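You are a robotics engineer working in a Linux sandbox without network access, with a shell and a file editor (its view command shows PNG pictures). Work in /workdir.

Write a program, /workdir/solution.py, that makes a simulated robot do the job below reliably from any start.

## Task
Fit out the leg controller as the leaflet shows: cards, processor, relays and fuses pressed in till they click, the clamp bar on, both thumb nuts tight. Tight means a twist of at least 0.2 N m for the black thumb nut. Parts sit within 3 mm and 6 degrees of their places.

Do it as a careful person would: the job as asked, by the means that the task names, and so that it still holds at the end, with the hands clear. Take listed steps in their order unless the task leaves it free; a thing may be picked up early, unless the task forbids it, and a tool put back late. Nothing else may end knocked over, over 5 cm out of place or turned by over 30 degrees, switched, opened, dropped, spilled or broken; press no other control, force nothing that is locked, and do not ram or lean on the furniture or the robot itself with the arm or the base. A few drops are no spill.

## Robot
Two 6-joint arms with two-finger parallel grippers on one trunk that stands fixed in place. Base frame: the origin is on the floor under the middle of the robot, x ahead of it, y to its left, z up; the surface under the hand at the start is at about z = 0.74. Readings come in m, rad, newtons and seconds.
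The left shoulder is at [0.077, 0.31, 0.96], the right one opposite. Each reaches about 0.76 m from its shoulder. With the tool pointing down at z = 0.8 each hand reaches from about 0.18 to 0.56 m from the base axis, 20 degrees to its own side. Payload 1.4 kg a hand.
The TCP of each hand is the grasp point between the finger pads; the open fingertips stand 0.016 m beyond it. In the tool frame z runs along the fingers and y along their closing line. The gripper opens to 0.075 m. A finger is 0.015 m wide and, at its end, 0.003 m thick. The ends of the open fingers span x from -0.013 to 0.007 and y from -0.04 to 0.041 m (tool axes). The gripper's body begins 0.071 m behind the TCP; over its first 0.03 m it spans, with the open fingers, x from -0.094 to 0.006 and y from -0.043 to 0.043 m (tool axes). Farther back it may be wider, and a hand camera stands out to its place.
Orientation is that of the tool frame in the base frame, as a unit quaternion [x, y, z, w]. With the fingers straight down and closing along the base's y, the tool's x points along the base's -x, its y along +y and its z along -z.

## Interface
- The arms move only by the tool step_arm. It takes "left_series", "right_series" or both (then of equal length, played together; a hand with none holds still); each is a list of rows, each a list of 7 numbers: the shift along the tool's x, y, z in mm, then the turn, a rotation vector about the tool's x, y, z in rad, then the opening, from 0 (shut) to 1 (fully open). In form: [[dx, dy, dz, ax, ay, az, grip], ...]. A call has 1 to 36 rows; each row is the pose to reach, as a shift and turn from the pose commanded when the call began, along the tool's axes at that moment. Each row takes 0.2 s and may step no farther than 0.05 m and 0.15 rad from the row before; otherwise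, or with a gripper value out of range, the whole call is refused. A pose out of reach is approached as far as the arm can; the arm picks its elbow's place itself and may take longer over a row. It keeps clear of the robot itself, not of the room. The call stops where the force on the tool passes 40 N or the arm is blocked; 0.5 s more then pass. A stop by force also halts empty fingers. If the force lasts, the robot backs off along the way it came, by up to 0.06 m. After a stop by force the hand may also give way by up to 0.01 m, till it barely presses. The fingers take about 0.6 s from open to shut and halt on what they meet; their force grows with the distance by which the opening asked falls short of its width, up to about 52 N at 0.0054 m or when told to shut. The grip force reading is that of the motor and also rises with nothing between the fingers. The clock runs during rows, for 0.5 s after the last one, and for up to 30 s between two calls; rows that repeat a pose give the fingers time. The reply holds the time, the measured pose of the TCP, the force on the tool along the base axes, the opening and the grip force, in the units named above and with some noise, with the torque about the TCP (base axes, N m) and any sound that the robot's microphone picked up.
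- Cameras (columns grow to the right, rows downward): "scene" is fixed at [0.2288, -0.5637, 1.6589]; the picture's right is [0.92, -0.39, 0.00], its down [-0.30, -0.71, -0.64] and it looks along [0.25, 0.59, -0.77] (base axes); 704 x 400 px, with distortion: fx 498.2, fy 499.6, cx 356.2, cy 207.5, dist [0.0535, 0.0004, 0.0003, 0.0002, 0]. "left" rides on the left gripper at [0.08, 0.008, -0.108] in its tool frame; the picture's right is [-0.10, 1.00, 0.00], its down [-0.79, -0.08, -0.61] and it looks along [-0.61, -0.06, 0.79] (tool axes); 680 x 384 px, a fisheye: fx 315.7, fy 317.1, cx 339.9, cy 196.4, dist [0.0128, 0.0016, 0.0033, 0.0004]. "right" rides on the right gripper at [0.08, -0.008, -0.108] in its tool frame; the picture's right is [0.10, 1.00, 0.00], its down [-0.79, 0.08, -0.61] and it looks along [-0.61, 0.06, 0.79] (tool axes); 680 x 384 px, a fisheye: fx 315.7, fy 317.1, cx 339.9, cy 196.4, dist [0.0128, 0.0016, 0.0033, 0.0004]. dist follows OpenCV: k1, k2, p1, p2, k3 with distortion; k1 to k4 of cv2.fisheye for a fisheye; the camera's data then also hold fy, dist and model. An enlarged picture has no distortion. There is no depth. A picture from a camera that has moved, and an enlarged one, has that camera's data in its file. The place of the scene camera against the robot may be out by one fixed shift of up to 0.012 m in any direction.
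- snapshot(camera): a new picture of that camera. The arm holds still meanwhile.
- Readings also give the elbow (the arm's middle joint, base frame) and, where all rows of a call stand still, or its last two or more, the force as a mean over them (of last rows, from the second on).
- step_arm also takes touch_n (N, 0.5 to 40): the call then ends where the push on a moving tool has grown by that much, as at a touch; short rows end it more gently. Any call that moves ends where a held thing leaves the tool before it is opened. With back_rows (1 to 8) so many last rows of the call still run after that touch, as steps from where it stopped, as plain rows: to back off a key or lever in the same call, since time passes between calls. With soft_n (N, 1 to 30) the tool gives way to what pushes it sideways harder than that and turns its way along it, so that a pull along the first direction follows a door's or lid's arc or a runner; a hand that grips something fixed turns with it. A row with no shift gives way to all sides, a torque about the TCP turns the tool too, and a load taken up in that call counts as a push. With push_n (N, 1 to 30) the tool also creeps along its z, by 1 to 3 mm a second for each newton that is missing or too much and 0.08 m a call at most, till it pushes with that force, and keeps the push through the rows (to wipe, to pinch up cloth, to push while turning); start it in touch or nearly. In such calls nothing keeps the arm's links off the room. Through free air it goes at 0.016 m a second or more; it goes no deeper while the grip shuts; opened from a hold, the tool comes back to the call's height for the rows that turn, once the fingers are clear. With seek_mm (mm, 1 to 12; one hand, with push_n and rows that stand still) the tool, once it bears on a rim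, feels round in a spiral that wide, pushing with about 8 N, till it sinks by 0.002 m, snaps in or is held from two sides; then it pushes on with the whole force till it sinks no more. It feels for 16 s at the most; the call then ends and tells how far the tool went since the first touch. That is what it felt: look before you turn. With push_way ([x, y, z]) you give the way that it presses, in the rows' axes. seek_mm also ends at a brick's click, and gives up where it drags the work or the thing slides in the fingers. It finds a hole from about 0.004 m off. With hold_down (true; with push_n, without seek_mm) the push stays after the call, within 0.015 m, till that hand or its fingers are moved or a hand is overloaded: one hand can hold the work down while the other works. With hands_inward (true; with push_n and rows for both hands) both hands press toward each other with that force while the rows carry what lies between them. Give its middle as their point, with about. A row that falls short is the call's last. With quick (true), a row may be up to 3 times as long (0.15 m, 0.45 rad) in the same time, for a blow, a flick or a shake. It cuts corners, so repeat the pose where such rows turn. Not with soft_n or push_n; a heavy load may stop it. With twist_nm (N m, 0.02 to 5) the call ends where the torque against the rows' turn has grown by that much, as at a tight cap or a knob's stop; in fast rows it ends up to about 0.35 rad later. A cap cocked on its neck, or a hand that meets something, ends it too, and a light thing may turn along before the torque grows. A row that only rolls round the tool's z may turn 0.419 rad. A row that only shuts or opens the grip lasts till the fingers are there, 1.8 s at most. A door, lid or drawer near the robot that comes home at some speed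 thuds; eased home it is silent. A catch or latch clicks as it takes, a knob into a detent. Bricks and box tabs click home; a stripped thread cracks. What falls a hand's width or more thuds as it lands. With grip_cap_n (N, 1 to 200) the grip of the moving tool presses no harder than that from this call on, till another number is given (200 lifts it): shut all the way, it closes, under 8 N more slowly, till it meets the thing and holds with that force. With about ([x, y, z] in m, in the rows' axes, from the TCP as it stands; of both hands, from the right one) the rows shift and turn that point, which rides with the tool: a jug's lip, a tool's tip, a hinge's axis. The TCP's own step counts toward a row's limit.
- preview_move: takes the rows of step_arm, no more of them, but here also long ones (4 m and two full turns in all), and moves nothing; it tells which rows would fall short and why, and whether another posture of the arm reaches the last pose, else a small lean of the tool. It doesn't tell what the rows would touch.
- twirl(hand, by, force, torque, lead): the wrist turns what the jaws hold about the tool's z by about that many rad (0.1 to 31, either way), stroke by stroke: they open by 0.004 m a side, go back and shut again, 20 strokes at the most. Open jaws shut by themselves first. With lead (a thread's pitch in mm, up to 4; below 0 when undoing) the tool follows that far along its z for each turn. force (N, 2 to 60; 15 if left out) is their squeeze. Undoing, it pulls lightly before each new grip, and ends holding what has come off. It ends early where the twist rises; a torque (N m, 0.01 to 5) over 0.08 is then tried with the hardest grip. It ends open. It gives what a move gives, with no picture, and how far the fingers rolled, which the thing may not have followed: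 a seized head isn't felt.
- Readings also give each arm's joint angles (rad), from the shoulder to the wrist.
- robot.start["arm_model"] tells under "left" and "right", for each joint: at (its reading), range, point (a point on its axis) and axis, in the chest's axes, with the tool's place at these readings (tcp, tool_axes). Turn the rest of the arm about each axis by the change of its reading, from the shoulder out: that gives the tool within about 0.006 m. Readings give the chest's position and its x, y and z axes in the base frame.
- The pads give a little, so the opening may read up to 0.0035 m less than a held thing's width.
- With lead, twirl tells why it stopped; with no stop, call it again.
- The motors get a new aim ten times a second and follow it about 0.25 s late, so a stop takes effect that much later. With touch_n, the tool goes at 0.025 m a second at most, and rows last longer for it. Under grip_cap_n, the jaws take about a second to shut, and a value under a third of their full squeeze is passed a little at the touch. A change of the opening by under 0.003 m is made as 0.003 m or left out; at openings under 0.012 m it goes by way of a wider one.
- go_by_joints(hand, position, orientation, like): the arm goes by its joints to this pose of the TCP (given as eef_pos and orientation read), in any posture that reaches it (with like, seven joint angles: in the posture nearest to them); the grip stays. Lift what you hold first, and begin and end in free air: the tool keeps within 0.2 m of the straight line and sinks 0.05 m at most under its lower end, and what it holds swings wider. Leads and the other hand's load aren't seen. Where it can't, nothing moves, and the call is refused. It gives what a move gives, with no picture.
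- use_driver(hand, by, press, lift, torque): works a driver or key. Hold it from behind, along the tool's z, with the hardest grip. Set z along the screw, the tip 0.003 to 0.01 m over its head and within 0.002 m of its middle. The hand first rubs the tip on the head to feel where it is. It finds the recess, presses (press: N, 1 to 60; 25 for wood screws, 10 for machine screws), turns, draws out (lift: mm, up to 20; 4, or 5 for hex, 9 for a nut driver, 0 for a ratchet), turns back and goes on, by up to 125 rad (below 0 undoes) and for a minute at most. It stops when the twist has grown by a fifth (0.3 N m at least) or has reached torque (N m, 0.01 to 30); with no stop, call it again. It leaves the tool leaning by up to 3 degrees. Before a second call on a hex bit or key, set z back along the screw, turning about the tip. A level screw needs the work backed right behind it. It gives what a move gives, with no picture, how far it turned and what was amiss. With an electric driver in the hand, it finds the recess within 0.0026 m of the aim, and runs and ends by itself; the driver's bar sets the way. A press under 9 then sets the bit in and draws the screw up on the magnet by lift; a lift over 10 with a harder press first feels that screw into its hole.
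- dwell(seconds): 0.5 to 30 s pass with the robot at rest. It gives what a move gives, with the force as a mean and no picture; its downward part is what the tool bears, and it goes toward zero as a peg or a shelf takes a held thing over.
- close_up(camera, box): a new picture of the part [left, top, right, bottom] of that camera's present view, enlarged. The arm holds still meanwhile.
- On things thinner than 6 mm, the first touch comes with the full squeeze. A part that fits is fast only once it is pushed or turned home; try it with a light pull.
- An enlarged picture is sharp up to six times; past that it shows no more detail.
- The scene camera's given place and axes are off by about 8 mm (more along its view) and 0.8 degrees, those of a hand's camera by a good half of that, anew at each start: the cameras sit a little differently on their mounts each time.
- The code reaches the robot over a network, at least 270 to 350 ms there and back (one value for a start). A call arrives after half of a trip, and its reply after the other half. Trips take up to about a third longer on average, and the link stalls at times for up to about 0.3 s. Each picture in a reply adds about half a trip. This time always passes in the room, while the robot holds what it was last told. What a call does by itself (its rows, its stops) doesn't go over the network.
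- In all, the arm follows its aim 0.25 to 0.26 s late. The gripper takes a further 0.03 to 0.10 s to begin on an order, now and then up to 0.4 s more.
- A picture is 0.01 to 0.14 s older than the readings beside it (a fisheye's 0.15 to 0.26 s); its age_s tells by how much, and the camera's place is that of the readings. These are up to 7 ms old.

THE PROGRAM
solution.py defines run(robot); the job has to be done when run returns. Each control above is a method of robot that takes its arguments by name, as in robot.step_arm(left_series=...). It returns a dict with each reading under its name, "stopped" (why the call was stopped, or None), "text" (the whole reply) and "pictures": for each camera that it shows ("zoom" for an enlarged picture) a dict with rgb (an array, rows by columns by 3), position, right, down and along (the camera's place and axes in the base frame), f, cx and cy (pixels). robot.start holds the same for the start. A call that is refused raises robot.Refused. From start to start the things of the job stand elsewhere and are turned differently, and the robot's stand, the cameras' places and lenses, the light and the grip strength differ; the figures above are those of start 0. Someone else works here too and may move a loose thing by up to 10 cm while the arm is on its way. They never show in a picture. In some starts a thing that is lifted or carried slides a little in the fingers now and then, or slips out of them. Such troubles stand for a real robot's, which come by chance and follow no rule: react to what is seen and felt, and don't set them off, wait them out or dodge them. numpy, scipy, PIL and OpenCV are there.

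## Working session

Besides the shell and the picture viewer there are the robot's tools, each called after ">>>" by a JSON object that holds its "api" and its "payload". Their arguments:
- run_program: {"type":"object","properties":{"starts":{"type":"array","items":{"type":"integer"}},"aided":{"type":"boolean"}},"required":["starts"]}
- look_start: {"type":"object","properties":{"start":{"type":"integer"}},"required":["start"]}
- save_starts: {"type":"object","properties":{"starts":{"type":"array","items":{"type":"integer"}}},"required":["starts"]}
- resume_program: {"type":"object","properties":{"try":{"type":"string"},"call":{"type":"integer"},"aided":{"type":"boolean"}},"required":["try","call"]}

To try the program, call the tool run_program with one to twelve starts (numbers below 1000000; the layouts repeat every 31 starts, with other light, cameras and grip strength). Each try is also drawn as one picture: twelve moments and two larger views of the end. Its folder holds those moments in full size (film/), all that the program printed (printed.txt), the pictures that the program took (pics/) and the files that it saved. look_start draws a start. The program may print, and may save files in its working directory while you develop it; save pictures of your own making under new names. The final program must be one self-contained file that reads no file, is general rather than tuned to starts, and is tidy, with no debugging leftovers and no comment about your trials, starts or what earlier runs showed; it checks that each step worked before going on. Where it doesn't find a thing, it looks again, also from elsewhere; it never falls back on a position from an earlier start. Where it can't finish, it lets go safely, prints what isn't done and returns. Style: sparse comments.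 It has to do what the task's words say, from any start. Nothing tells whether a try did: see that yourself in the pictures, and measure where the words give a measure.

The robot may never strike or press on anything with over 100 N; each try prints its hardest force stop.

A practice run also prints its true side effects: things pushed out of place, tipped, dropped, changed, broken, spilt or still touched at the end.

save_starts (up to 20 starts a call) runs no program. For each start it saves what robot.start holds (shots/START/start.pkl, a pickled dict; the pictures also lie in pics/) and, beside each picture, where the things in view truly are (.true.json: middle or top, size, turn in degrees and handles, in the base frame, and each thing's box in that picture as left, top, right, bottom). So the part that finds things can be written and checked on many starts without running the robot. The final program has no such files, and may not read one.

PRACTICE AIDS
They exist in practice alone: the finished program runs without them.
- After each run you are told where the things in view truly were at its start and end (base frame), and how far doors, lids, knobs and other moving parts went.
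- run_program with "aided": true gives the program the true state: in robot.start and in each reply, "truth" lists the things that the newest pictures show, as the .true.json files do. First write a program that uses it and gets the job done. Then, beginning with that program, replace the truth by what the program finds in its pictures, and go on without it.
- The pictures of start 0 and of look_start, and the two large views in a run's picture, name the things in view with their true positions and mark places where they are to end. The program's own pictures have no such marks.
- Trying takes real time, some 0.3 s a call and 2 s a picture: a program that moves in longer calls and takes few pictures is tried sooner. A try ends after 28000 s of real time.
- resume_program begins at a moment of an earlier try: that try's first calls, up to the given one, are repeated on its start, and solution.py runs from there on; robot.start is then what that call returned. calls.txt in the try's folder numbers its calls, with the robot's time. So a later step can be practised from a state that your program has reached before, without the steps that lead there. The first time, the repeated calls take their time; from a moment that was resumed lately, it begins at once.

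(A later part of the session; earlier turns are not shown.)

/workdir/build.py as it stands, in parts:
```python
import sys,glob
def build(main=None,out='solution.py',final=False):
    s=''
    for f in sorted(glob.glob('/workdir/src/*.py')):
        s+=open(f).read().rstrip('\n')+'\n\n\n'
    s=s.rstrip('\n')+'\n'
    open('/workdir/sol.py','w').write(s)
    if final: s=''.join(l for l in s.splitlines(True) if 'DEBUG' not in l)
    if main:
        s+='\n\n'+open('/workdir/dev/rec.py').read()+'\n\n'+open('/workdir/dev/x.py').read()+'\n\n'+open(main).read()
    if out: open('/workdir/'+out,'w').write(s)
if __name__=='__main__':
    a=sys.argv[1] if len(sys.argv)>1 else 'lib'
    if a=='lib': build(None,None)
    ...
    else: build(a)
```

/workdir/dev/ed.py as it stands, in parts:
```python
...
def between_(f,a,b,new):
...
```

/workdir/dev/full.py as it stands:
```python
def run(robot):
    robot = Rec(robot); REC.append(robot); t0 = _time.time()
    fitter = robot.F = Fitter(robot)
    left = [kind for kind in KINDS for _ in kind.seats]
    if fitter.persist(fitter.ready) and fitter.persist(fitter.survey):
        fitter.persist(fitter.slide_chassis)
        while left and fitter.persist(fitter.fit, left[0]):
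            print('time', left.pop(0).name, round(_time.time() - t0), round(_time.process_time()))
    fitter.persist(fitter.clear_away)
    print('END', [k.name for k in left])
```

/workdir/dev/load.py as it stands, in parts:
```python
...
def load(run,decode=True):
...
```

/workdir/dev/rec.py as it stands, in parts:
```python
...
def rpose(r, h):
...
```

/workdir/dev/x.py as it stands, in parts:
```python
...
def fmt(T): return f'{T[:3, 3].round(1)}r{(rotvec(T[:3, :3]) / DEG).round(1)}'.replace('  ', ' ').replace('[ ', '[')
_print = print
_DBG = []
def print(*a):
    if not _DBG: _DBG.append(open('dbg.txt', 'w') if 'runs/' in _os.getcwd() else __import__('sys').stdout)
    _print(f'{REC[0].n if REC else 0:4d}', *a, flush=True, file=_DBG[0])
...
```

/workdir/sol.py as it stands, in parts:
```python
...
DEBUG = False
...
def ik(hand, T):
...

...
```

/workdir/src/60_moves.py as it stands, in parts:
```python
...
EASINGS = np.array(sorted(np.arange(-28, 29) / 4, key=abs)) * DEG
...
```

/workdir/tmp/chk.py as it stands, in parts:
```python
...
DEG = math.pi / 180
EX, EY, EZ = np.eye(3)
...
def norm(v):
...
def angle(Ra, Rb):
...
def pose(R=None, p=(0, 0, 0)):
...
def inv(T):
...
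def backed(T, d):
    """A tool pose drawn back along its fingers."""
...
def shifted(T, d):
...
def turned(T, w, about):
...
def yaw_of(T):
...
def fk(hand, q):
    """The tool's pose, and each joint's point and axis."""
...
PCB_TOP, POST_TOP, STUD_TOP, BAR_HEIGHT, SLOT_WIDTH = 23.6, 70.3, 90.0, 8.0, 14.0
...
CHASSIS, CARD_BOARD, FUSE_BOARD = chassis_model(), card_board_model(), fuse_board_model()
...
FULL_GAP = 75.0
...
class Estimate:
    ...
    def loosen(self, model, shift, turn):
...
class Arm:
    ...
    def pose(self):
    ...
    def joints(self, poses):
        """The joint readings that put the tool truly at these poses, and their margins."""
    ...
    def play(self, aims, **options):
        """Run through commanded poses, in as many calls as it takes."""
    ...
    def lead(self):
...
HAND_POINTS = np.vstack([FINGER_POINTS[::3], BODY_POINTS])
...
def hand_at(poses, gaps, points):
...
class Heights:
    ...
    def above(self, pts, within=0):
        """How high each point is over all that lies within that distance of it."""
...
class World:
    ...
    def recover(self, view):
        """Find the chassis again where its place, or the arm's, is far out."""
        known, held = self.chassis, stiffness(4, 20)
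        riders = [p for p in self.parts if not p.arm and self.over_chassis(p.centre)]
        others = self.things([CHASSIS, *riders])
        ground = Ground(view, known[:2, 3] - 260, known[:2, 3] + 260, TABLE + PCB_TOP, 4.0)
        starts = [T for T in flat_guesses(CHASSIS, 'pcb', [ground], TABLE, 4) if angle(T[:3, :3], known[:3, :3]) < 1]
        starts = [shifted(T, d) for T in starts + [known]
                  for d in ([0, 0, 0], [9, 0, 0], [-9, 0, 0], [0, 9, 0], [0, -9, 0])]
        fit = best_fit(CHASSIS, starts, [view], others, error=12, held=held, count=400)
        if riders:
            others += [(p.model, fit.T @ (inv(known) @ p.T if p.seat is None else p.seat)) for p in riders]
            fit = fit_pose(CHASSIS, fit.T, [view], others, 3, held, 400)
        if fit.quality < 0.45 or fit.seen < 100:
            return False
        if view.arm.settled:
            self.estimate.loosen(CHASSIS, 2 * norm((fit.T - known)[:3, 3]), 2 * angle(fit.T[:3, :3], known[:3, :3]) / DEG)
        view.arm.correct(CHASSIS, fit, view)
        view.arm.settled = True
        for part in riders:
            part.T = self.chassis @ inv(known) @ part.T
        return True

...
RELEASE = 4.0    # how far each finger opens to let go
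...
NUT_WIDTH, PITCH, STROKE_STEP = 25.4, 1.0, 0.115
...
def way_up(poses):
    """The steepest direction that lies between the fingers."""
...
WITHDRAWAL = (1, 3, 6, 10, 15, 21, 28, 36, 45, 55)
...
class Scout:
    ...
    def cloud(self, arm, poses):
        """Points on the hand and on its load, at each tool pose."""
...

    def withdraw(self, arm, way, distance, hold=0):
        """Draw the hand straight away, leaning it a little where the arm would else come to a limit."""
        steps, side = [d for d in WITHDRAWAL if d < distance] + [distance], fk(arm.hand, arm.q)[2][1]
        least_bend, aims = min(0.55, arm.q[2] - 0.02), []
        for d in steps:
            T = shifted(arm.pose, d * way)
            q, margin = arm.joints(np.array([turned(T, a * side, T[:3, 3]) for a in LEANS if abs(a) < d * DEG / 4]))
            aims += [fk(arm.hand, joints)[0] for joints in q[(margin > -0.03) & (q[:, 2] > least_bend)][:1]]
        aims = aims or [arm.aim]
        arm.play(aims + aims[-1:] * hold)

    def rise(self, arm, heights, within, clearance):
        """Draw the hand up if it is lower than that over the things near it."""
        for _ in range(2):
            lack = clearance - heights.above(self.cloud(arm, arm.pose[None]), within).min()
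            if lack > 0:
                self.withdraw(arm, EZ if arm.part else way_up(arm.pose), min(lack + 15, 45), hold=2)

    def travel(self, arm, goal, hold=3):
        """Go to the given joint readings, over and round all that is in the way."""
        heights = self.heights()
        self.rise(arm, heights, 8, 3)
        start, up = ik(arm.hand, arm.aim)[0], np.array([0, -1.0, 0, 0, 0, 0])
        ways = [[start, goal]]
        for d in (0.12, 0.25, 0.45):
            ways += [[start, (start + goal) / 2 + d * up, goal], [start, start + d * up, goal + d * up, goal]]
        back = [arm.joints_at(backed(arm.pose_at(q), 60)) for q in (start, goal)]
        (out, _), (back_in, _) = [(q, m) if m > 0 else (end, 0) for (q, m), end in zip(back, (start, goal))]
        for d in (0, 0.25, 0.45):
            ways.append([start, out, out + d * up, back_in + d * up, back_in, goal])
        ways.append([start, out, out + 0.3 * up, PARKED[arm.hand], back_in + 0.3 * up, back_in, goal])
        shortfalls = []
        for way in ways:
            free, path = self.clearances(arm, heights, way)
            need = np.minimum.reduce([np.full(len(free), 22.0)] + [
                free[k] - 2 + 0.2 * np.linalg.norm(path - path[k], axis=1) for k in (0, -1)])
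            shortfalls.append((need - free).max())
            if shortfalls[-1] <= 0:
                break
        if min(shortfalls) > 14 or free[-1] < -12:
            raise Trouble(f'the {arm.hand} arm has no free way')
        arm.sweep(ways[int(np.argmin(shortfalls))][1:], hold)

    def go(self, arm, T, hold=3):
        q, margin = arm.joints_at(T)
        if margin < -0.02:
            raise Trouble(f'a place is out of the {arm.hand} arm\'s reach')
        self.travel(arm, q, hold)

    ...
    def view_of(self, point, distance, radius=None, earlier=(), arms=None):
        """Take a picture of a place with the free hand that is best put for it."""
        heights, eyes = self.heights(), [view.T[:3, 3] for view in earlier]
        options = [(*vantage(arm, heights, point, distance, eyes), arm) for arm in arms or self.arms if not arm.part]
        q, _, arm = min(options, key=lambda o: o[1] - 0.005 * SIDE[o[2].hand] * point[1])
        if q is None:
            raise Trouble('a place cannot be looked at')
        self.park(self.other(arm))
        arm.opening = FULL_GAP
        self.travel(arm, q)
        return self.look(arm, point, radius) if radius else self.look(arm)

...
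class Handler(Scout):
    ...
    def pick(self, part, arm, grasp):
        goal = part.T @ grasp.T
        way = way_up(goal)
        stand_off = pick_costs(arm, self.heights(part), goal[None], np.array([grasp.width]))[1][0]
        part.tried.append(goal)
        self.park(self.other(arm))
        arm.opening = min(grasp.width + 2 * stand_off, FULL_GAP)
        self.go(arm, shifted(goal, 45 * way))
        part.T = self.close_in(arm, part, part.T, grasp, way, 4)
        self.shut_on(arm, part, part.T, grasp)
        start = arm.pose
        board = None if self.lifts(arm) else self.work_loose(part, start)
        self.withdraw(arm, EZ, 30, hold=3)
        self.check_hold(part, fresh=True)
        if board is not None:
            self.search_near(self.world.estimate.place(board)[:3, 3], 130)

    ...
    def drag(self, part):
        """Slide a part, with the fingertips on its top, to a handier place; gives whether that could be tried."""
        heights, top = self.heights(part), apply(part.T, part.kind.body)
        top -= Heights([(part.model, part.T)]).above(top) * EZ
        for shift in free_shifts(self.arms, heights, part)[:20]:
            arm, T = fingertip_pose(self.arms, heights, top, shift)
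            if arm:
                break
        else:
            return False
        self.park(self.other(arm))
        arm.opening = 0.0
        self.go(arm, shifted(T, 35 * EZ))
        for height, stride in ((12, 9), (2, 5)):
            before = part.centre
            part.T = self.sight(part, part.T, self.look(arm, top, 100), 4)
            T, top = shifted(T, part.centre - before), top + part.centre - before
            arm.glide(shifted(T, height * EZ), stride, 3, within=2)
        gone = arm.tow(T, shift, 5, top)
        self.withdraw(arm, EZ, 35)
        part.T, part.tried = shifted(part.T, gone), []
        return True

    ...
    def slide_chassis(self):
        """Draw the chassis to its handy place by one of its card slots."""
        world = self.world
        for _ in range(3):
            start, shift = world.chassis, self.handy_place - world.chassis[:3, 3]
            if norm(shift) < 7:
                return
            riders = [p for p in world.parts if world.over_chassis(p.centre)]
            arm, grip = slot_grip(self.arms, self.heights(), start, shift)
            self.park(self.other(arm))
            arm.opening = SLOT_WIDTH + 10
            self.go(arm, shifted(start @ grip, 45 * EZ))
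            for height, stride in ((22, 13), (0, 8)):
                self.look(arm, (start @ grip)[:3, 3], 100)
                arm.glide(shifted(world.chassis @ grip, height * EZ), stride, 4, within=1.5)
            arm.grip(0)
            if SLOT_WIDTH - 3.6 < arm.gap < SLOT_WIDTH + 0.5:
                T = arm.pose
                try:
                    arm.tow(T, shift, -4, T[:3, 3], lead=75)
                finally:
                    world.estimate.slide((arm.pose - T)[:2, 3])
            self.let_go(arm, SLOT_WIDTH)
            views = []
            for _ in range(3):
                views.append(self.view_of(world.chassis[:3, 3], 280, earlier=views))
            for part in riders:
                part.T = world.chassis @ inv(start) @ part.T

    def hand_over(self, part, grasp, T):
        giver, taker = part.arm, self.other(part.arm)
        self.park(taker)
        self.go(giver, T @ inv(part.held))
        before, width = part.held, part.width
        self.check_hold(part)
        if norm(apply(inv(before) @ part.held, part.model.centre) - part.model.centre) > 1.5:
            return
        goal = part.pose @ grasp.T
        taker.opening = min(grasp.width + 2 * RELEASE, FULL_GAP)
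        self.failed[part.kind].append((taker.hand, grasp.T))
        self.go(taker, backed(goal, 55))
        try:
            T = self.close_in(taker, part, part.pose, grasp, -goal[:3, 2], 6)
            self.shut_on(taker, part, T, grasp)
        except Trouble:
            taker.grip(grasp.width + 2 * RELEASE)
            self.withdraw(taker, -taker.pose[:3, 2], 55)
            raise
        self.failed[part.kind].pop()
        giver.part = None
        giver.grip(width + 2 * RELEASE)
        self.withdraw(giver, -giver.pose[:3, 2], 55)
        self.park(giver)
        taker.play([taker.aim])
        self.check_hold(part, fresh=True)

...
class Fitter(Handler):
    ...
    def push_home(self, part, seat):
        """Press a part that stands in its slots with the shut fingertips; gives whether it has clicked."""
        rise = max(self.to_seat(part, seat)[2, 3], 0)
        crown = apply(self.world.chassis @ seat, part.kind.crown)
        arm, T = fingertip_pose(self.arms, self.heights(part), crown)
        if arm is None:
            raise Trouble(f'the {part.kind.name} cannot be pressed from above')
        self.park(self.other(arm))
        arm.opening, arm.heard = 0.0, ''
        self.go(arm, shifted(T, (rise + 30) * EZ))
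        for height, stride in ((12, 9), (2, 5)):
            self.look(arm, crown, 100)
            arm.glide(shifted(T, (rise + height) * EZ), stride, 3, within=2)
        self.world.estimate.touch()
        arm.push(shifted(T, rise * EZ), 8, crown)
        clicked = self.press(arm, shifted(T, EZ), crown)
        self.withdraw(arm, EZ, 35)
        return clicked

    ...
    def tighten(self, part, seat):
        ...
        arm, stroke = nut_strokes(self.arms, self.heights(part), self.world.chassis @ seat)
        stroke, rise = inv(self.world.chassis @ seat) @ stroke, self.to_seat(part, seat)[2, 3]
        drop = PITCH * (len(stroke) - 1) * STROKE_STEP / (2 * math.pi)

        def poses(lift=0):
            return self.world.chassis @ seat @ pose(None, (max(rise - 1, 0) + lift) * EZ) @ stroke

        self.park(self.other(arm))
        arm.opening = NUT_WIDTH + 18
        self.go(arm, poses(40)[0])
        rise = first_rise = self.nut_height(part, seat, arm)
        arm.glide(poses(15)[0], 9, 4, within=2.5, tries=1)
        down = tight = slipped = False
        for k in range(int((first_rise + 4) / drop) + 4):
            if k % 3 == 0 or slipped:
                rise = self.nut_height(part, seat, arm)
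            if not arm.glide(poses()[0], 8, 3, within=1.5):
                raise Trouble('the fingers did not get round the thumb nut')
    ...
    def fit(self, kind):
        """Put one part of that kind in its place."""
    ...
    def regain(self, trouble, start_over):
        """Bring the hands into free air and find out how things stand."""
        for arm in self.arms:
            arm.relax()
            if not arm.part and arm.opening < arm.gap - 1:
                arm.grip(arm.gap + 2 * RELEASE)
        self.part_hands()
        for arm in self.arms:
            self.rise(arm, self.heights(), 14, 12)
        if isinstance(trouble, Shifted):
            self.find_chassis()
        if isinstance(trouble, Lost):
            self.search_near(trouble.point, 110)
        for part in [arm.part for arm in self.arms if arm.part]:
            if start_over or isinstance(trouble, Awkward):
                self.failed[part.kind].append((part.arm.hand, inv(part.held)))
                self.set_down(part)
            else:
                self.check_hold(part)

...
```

```bash
cd /workdir && cat >> dev/lint.py <<'EOF'
tops=collections.Counter(m.id for n in t.body if isinstance(n,ast.Assign) for g in n.targets for m in ast.walk(g) if isinstance(m,ast.Name) and isinstance(m.ctx,ast.Store))+collections.Counter(n.name for n in t.body if isinstance(n,(ast.FunctionDef,ast.ClassDef)))
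print('twice:',[k for k,v in tops.items() if v>1],[k for k,v in collections.Counter(m.name for n in t.body if isinstance(n,ast.ClassDef) and n.name in('Scout','Handler','Fitter') for m in n.body if isinstance(m,ast.FunctionDef)).items() if v>1])
EOF
python3 build.py; cat > dev/e2.py <<'EOF'
from dev.re import *
import sys
run=sys.argv[1]; a,b=int(sys.argv[2]),int(sys.argv[3]); h=sys.argv[4]
for n,name,k,r in load(run,False):
    if name!='note' and a<=n<=b and h+'_eef_pos' in r:
        T=rpose(r,h); q,m=ik(h,T)
        rows=k.get(h+'_series')
        print(n,name,fmt(T),q.round(2),'F',r[h+'_contact_force'],'gap',r[h+'_finger_gap'],len(rows) if rows else '',np.round(rows[-1],2) if rows else '',(r['stopped'] or '')[:50])
EOF
python3 -m dev.e2 072_start382 608 622 left; grep -n -A22 "^def posture_costs" src/55_grasps.py; sed -n 1,200p runs/072_start382/dbg.txt >/dev/null; W=200 dev/lg 072_start382 541 580
```

```text
608 step_arm [539.9 -63.1 819.7]r[4.1 146.8 -8. ] [-0.68  1.14  0.76  0.71  0.25 -0.55] F [3.0, -1.7, 1.0] gap 0.0085 7 [ 3.83  1.12  3.4  -0.    0.    0.    0.  ] 
609 step_arm [536.8 -64. 810.4]r[4.8 147.9 -8.2] [-0.68  1.16  0.76  0.71  0.24 -0.55] F [0.0, -0.7, 9.0] gap 0.0085 15 [64.03 23.53 26.95 -0.08  0.18  0.05  0.  ] 
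610 step_arm [538.8 -63.9 813.1]r[4.8 147.9 -8. ] [-0.68  1.17  0.72  0.73  0.24 -0.55] F [-7.4, 5.3, 3.5] gap 0.0085 8 [-43.72 -19.7  -25.42   0.08  -0.13  -0.04   0.  ] 
612 step_arm [537.7 -65.3 811.7]r[4.9 147.9 -8.2] [-0.68  1.17  0.73  0.72  0.24 -0.55] F [-7.9, 5.7, 2.5] gap 0.0085 19 [ 0.  0.  0. -0. -0.  0.  0.] 
613 step_arm [537.2 -65.5 809.2]r[4.9 147.9 -8.2] [-0.68  1.17  0.74  0.71  0.24 -0.55] F [-0.1, 1.8, -1.6] gap 0.0085 23 [0. 0. 0. 0. 0. 0. 0.] 
614 step_arm [537.7 -66.1 808.5]r[4.9 148.3 -7.9] [-0.68  1.19  0.7   0.74  0.24 -0.55] F [-5.6, 4.7, 1.3] gap 0.0085 2 [ 0.25 -1.35  1.4   0.    0.    0.    0.  ] 
615 step_arm [538.9 -66.6 808.4]r[4.9 148.5 -7.6] [-0.68  1.21  0.66  0.77  0.24 -0.55] F [-4.9, 4.6, 1.9] gap 0.0085 2 [-0.07 -0.49  0.92 -0.    0.01  0.    0.  ] 
616 step_arm [535.5 -64.8 798.4]r[5.4 149.7 -6.8] [-0.68  1.23  0.65  0.78  0.23 -0.55] F [-3.6, 2.5, 0.3] gap 0.0163 1 [0.   0.   0.   0.   0.   0.   0.22] 
617 step_arm [530. -64.2 818.9]r[6. 151.9 -6.6] [-0.68  1.26  0.5   0.93  0.22 -0.55] F [7.5, -5.2, -1.0] gap 0.0166 9 [-13.76  -2.04 -26.87  -0.     0.01   0.     0.22] 
618 step_arm [520. -82.9 813. ]r[7.9 152.9 -10.9] [-0.7   1.28  0.48  0.92  0.16 -0.56] F [4.3, -4.8, -0.6] gap 0.075 8 [ 4.57  0.43 -3.22  0.    0.03  0.    1.  ] stopped in row 5 (left hand): the force on the too
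619 step_arm [516.4 -82.4 809.7]r[8.1 153.8 -10.5] [-0.7   1.29  0.48  0.93  0.16 -0.56] F [6.2, -5.4, -1.0] gap 0.075 2 [0. 0. 0. 0. 0. 0. 1.] 
620 step_arm [517.7 -83.9 814.8]r[8.1 153.3 -11.1] [-0.7   1.28  0.47  0.93  0.16 -0.56] F [1.6, -1.1, -1.2] gap 0.075   
621 step_arm [521. -88. 865.6]r[7.6 150. -13.9] [-0.71  1.19  0.48  0.95  0.16 -0.56] F [4.4, -3.3, 0.6] gap 0.075 11 [-13.43  -3.02 -34.9    0.01  -0.01  -0.     1.  ] 
622 step_arm [517. 299. 914.2]r[-11.2 167.8  7.6] [-0.03  0.75  1.04  1.16  0.11 -0.15] F [2.4, -0.6, 0.4] gap 0.075 18 [  -1.22  372.33 -120.92   -0.32    0.3    -0.19    1.  ] 
84:def posture_costs(arm, poses, ways=()):
85-    """What it costs the arm to reach each pose and to leave it by the given shifts; inf where it cannot."""
86-    q, margin = arm.joints(poses)
87-    stretched = np.interp(q[:, 2], [0.57, 0.7, 0.85, 1.05], [7, 2.5, 0.7, 0])
88-    for way in ways:
89-        margin = np.minimum(margin, arm.joints(poses_of(poses[:, :3, :3], poses[:, :3, 3] + way))[1] + 0.04)
90-    return np.where(margin > 0.06, 8 * np.maximum(0.25 - margin, 0) + stretched, np.inf)
91-
92-
93-def way_up(poses):
94-    """The steepest direction that lies between the fingers."""
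95-    y = poses[..., :3, 1]
96-    return unit(EZ - y * y[..., 2:] - 0.01 * poses[..., :3, 2])
97-
98-
99-def pick_costs(arm, heights, poses, widths):
100-    """What it costs to shut the fingers at each pose, and how far each finger should stand off beforehand."""
101-    ways = way_up(poses)
102-    cost = posture_costs(arm, poses, [45 * ways, 45 * EZ]) + 3 * poses[:, 2, 1] ** 2 + 0.4 * (1 + poses[:, 2, 2])
103-    i = np.flatnonzero(np.isfinite(cost) & (poses[:, 2, 2] < 0.05) & (ways[:, 2] > 0.5))
104-    i = i[heights.above(hand_at(poses[i], widths[i] + 4, TIP_POINTS)).min(1) > 0.4]
105-    cost[i] += heights.crowding(poses[i], widths[i] + 8)
106-    i = i[np.isfinite(cost[i])]
 541 time green fuse 972 69
 546 inspect yellow fuse 0.66 0.49 [489.1 -296.5 755.8]r[-38.2 83.5 39.1] 4 [ 0.2 -0.9 1.6]
 546 cost 7.2
 546 plan yellow fuse ('right', '[-13.6 0. -0.8]r[0. 60. 0.]', 28.8, '[488.5 -297.3 769.4]r[-63.3 137.5 17.7]')
 554 miss [-0.7 -0.3 -0.5]
 555 shut 27.8 28.8
 556 lifted [-0.32 0.05 -1.32] [ 2.27 -0.41 5.46]
 558 bring right inf 6.1 ('[0. 5. 25.2]r[110.4 110.4 -29.6]', '[316.4 29.8 855.1]r[-7.7 96.3 97.7]')
 569 miss [0.1 0. 0.4]
 570 shut 8.5 8.6
 575 bring left 2.4 2.4 False
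 577 offset [-0.1 1.7 35.8]r[-0.1 0.3 0.2]
 580 offset [-0.4 0.9 23.4]r[0. 0. -0.2]
```

```bash
cd /workdir && W=150 dev/lg 072_start320 830 945 | grep -v stroke; W=150 dev/lg 072_start155 916 1030 | grep -v stroke
```

```text
 830 nut [0. 0.1 1.3]r[-0.2 -0.2 -0. ]
 830 time thumb nut 1398 88
 835 inspect thumb nut 0.34 0.45 [625.5 439.1 737.5]r[-1.8 0.1 49. ] 4 [ 2.1 -0.4 -1.9]
 837 inspect thumb nut 0.38 0.67 [626. 439.7 740.4]r[1.6 -2.5 -90.4] 3 [2.3 0.1 1. ]
 837 cost 2.5
 837 plan thumb nut ('left', '[-0. -3.3 21.7]r[-110.4 110.4 29.6]', 25.4, '[621.7 440. 761.8]r[0.4 147.4 -0.9]')
 847 miss [-0.8 0.7 -0.6]
 848 shut 24.1 25.4
 849 lifted [ 2.15 0.74 -0.87] [1.52 0.68 5.91]
 851 bring left 1.0 1.0 False
 853 pushed? 0.24 0.64 [-1. -3.4 -5. ]
 853 offset [2.9 -1.9 42.4]r[-0.8 -0.6 -0. ]
 857 offset [-2.5 -1.4 24.6]r[-0.4 0.1 0. ]
 864 landed [-0.5 0.4 12.7]r[0.1 0.2 -0. ] [0. 0.]
 868 offset [-3.4 0.1 14.9]r[-0.7 3.6 0. ]
 873 offset [-2.9 -0.1 23. ]r[-0. -0.1 -0. ]
 878 landed [-2.8 0. 13.3]r[0. 0.5 -0. ] [-0.88 0.53]
 882 offset [-4.6 -2. 14.9]r[-2.4 3.5 0.1]
 888 offset [-2.1 1.5 19.3]r[0.4 -0.3 0. ]
 895 landed [-0.2 -2. 13.5]r[-0.3 0.2 0. ] [ 0.06 -0.46]
 899 offset [-2.2 -3.2 14.9]r[-1.9 4.1 0.1]
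 905 offset [-0.3 1.1 18.2]r[0.3 -0.3 0. ]
 909 landed [-0.3 1. 13.5]r[-0.3 0. 0. ] [-0.03 0.93]
 913 offset [-2.8 -0.5 14.7]r[-0.9 3.3 0. ]
 916 TROUBLE Awkward the thumb nut does not go onto its stud 
 930 inspect thumb nut 0.39 0.38 [361.3 122. 741.5]r[-1.4 0.8 -129.5] 1 [1.2 2.1 0. ]
 930 cost 1.1
 930 plan thumb nut ('left', '[-0.6 0.2 19.3]r[-21.6 -163.7 -2.8]', 25.4, '[362.3 122.3 759.5]r[-165.6 -52.8 -19.9]')
 940 miss [0.6 0.3 0.4]
 941 shut 24.4 25.4
 942 lifted [ 0.16 0.3 -1.37] [ 1.62 -1.52 3.24]
 944 bring left 0.3 0.3 False
 916 nut [0. 0.3 0.7]r[-0. -0.2 -0. ]
 916 time thumb nut 1517 106
 920 inspect thumb nut 0.39 0.5 [646.2 343.4 737.7]r[0.4 -3.4 -93.8] 2 [ 1.4 0.3 -1.7]
 920 cost 2.9
 920 plan thumb nut ('left', '[-0. -3.3 21.7]r[-110.4 110.4 29.6]', 25.4, '[642. 344.3 761.9]r[4.3 147.5 -3.7]')
 931 miss [-2.5 1.2 0.6]
 932 shut 24.6 25.4
 933 lifted [-1.96 -0.15 -0.93] [1.75 0.48 6.72]
 935 bring left 1.2 1.2 False
 937 pushed? 0.35 0.36 [ 4.4 0. -4.5]
 937 offset [-3.1 1.7 39.6]r[-0.1 0.6 0. ]
 941 pushed? 0.39 0.38 [ 1.2 -0. -1.3]
 941 offset [-1.6 2.2 21.6]r[0.3 0.1 -0. ]
 947 landed [0.7 -1. 13.6]r[-0.2 -0.4 -0. ] [0. 0.]
 951 pushed? 0.41 0.4 [ 1.5 1.2 -0.8]
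 951 offset [1.6 -1.5 14.9]r[-3.2 -3.4 -0.1]
 956 pushed? 0.41 0.42 [-0.2 -1. -0.1]
 956 offset [1.7 1.2 22.6]r[0.1 0.1 -0. ]
 964 landed [2. 0.2 13.7]r[-0.2 -0.2 -0. ] [0.45 0.36]
 968 pushed? 0.45 0.45 [ 0.5 0.7 -0.2]
 968 offset [3.5 -0.5 14.7]r[-2.1 -2.8 -0.1]
 974 pushed? 0.4 0.41 [-0.1 -0.4 -0. ]
 974 offset [0.8 1.4 21.9]r[0.2 0.3 -0. ]
 981 landed [1.8 -0.7 13.7]r[-0.1 -0.5 -0. ] [ 0.45 -0.27]
 985 pushed? 0.4 0.4 [ 0.4 0.6 -0.2]
 985 offset [3.3 -1.4 14.7]r[-2.9 -3.8 -0.1]
 991 pushed? 0.42 0.44 [-0.3 -0.2 0.4]
 991 offset [-1.3 3.1 17.8]r[0.3 0.5 -0. ]
 998 landed [-0.2 -0.4 13.6]r[-0.2 -0.3 -0. ] [-0.88 0.53]
1002 pushed? 0.43 0.44 [ 0.4 1.3 -0.3]
1002 offset [-0.5 -0. 14.5]r[0.4 -0.5 0. ]
1005 TROUBLE Awkward the thumb nut does not go onto its stud 
1007 rise 14 2.0
1022 inspect thumb nut 0.42 0.83 [383.7 156.4 740.9]r[-3. -6.5 34. ] 7 [ 2.4 -2.4 -1.6]
1022 cost 1.0
1022 plan thumb nut ('left', '[0. -0. 19.]r[-0. -180. -0.]', 25.4, '[381.4 156.7 759.8]r[-50.8 165.9 -4.5]')
```

```bash
cd /workdir && grep -n "\.opening" src/*.py && cat > dev/e1.py <<'EOF'
from dev.ed import *
between_('60_moves','    def withdraw(self','        ways = [[start, goal]]','''    def withdraw(self, arm, way, distance, hold=0):
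        """Draw the hand straight away, leaning it a little where the arm would else come to a limit."""
        steps, side = [d for d in WITHDRAWAL if d < distance] + [distance], fk(arm.hand, arm.q)[2][1]
        sag, least_bend, aims = max(arm.lead @ way, 0), min(0.55, arm.q[2] - 0.02), []
        for d in sag + np.array(steps):
            T = shifted(arm.pose, d * way)
            q, margin = arm.joints(np.array([turned(T, a * side, T[:3, 3]) for a in EASINGS if abs(a) < d * DEG / 4]))
            aims += [fk(arm.hand, joints)[0] for joints in q[(margin > -0.03) & (q[:, 2] > least_bend)][:1]]
        aims = aims or [arm.aim]
        DEBUG and (len(aims) < len(steps) or angle(aims[-1][:3, :3], arm.reading[:3, :3]) > DEG) and print('      leaning', len(aims), len(steps), round(angle(aims[-1][:3, :3], arm.reading[:3, :3]) / DEG, 1), arm.q.round(2))
        arm.play(aims + aims[-1:] * hold)

    def rise(self, arm, heights, clearance, opening):
        """Draw the hand up till it is that high over the things near it, also while it goes to that opening."""
        for _ in range(3):
            opened = hand_at(np.array([arm.pose] * 3), np.linspace(arm.gap, opening, 3), HAND_POINTS)
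            lack = clearance - min(heights.above(pts, 14).min() for pts in (opened, self.cloud(arm, arm.pose[None])))
            if lack > 0:
                DEBUG and print('      rise', round(lack, 1), arm.q[2].round(2), arm.lead.round())
                self.withdraw(arm, EZ if arm.part else way_up(arm.pose), min(lack + 12, 45), hold=2)

    def travel(self, arm, goal, opening=None, hold=3):
        """Go to the given joint readings, over and round all that is in the way."""
        heights, opening = self.heights(), arm.opening if opening is None else min(opening, FULL_GAP)
        self.rise(arm, heights, 3, arm.gap if arm.part else opening)
        arm.opening = opening
        start, up = ik(arm.hand, arm.aim)[0], np.array([0, -1.0, 0, 0, 0, 0])
''')
sub('60_moves','def go(self, arm, T, hold=3):','def go(self, arm, T, opening=None):')
sub('60_moves','self.travel(arm, q, hold)','self.travel(arm, q, opening)')
sub('60_moves','''        arm.opening = FULL_GAP
        self.travel(arm, q)''','''        self.travel(arm, q, FULL_GAP)''')
sub('65_hands','''        arm.opening = min(grasp.width + 2 * stand_off, FULL_GAP)
        self.go(arm, shifted(goal, 45 * way))''','''        self.go(arm, shifted(goal, 45 * way), grasp.width + 2 * stand_off)''')
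sub('65_hands','''        arm.opening = 0.0
        self.go(arm, shifted(T, 35 * EZ))''','''        self.go(arm, shifted(T, 35 * EZ), 0.0)''')
sub('65_hands','''            arm.opening = SLOT_WIDTH + 10
            self.go(arm, shifted(start @ grip, 45 * EZ))''','''            self.go(arm, shifted(start @ grip, 45 * EZ), SLOT_WIDTH + 10)''')
sub('65_hands','''        taker.opening = min(grasp.width + 2 * RELEASE, FULL_GAP)
''','')
sub('65_hands','self.go(taker, backed(goal, 55))','self.go(taker, backed(goal, 55), grasp.width + 2 * RELEASE)')
sub('70_job','''        arm.opening, arm.heard = 0.0, ''
        self.go(arm, shifted(T, (rise + 30) * EZ))''','''        self.go(arm, shifted(T, (rise + 30) * EZ), 0.0)
        arm.heard = \'\'''')
sub('70_job','''        arm.opening = NUT_WIDTH + 18
        self.go(arm, poses(40)[0])''','''        self.go(arm, poses(40)[0], NUT_WIDTH + 18)''')
sub('70_job','self.rise(arm, self.heights(), 14, 12)','self.rise(arm, self.heights(), 12, arm.gap)')
sub('50_world','''            self.estimate.loosen(CHASSIS, 2 * norm((fit.T - known)[:3, 3]), 2 * angle(fit.T[:3, :3], known[:3, :3]) / DEG)
''','''            move = inv(known) @ fit.T
            self.estimate.loosen(CHASSIS, 2 * norm(move[:2, 3]), 2 * abs(yaw_of(move)) / DEG)
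''')
EOF
python3 -m dev.e1 && python3 build.py && python3 build.py final tmp/chk.py && python3 -m dev.lint tmp/chk.py; grep -n "\.opening\|withdraw(\|self.go(\|self.travel(" src/*.py
```

```text
src/40_arm.py:132:        self.opening = FULL_GAP
src/40_arm.py:179:        grip = float(np.clip(self.opening / FULL_GAP, 0, 1))
src/40_arm.py:305:        self.opening = min(opening, FULL_GAP)
src/40_arm.py:332:        self.opening = FULL_GAP
src/60_moves.py:38:        pts = hand_at(poses, max(arm.gap, arm.opening), HAND_POINTS)
src/60_moves.py:129:        arm.opening = FULL_GAP
src/65_hands.py:150:        arm.opening = min(grasp.width + 2 * stand_off, FULL_GAP)
src/65_hands.py:199:        arm.opening = 0.0
src/65_hands.py:238:            arm.opening = SLOT_WIDTH + 10
src/65_hands.py:268:        taker.opening = min(grasp.width + 2 * RELEASE, FULL_GAP)
src/70_job.py:173:        arm.opening, arm.heard = 0.0, ''
src/70_job.py:250:        arm.opening = NUT_WIDTH + 18
src/70_job.py:325:            if not arm.part and arm.opening < arm.gap - 1:
never read: set()
3079 lines
twice: [] []
src/40_arm.py:132:        self.opening = FULL_GAP
src/40_arm.py:179:        grip = float(np.clip(self.opening / FULL_GAP, 0, 1))
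src/40_arm.py:305:        self.opening = min(opening, FULL_GAP)
src/40_arm.py:332:        self.opening = FULL_GAP
src/60_moves.py:38:        pts = hand_at(poses, max(arm.gap, arm.opening), HAND_POINTS)
src/60_moves.py:58:    def withdraw(self, arm, way, distance, hold=0):
src/60_moves.py:77:                self.withdraw(arm, EZ if arm.part else way_up(arm.pose), min(lack + 12, 45), hold=2)
src/60_moves.py:81:        heights, opening = self.heights(), arm.opening if opening is None else min(opening, FULL_GAP)
src/60_moves.py:83:        arm.opening = opening
src/60_moves.py:110:        self.travel(arm, q, opening)
src/60_moves.py:114:            self.travel(arm, PARKED[arm.hand], hold=0)
src/60_moves.py:131:        self.travel(arm, q, FULL_GAP)
src/65_hands.py:125:        self.withdraw(arm, way_up(start), distance)
src/65_hands.py:150:        self.go(arm, shifted(goal, 45 * way), grasp.width + 2 * stand_off)
src/65_hands.py:155:        self.withdraw(arm, EZ, 30, hold=3)
src/65_hands.py:162:        self.withdraw(arm, EZ, 22, hold=4)
src/65_hands.py:198:        self.go(arm, shifted(T, 35 * EZ), 0.0)
src/65_hands.py:205:        self.withdraw(arm, EZ, 35)
src/65_hands.py:236:            self.go(arm, shifted(start @ grip, 45 * EZ), SLOT_WIDTH + 10)
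src/65_hands.py:259:        self.go(giver, T @ inv(part.held))
src/65_hands.py:266:        self.go(taker, backed(goal, 55), grasp.width + 2 * RELEASE)
src/65_hands.py:272:            self.withdraw(taker, -taker.pose[:3, 2], 55)
src/65_hands.py:277:        self.withdraw(giver, -giver.pose[:3, 2], 55)
src/65_hands.py:308:                    self.go(arm, shifted(goal, 45 * EZ))
src/70_job.py:85:        self.go(part.arm, self.tool_at(part, seat, [0, 0, part.kind.travel + 25]))
src/70_job.py:173:        self.go(arm, shifted(T, (rise + 30) * EZ), 0.0)
src/70_job.py:181:        self.withdraw(arm, EZ, 35)
src/70_job.py:198:            self.withdraw(arm, EZ, part.kind.travel + 22 - min(ends[:, 2]))
src/70_job.py:250:        self.go(arm, poses(40)[0], NUT_WIDTH + 18)
src/70_job.py:272:                self.withdraw(arm, EZ, 20)
src/70_job.py:280:        self.withdraw(arm, EZ, 30)
src/70_job.py:324:            if not arm.part and arm.opening < arm.gap - 1:
```

```bash
cd /workdir && cat > dev/e1.py <<'EOF'
from dev.ed import *
sub('60_moves','''            if lack > 0:
                DEBUG and print('      rise', round(lack, 1), arm.q[2].round(2), arm.lead.round())
                self.withdraw(arm, EZ if arm.part else way_up(arm.pose), min(lack + 12, 45), hold=2)
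''','''            if lack <= 0:
                break
            DEBUG and print('      rise', round(lack, 1), arm.q[2].round(2), arm.lead.round())
            self.withdraw(arm, EZ if arm.part else way_up(arm.pose), min(lack + 12, 45), hold=2)
''')
sub('60_moves','self.rise(arm, heights, 3, arm.gap if arm.part else opening)','self.rise(arm, heights, 3, arm.gap if arm.part else opening)')
EOF
python3 -m dev.e1 && python3 build.py && python3 build.py final tmp/chk.py && python3 -m dev.lint tmp/chk.py; python3 build.py dev/full.py
```

```text
never read: set()
3080 lines
twice: [] []
```

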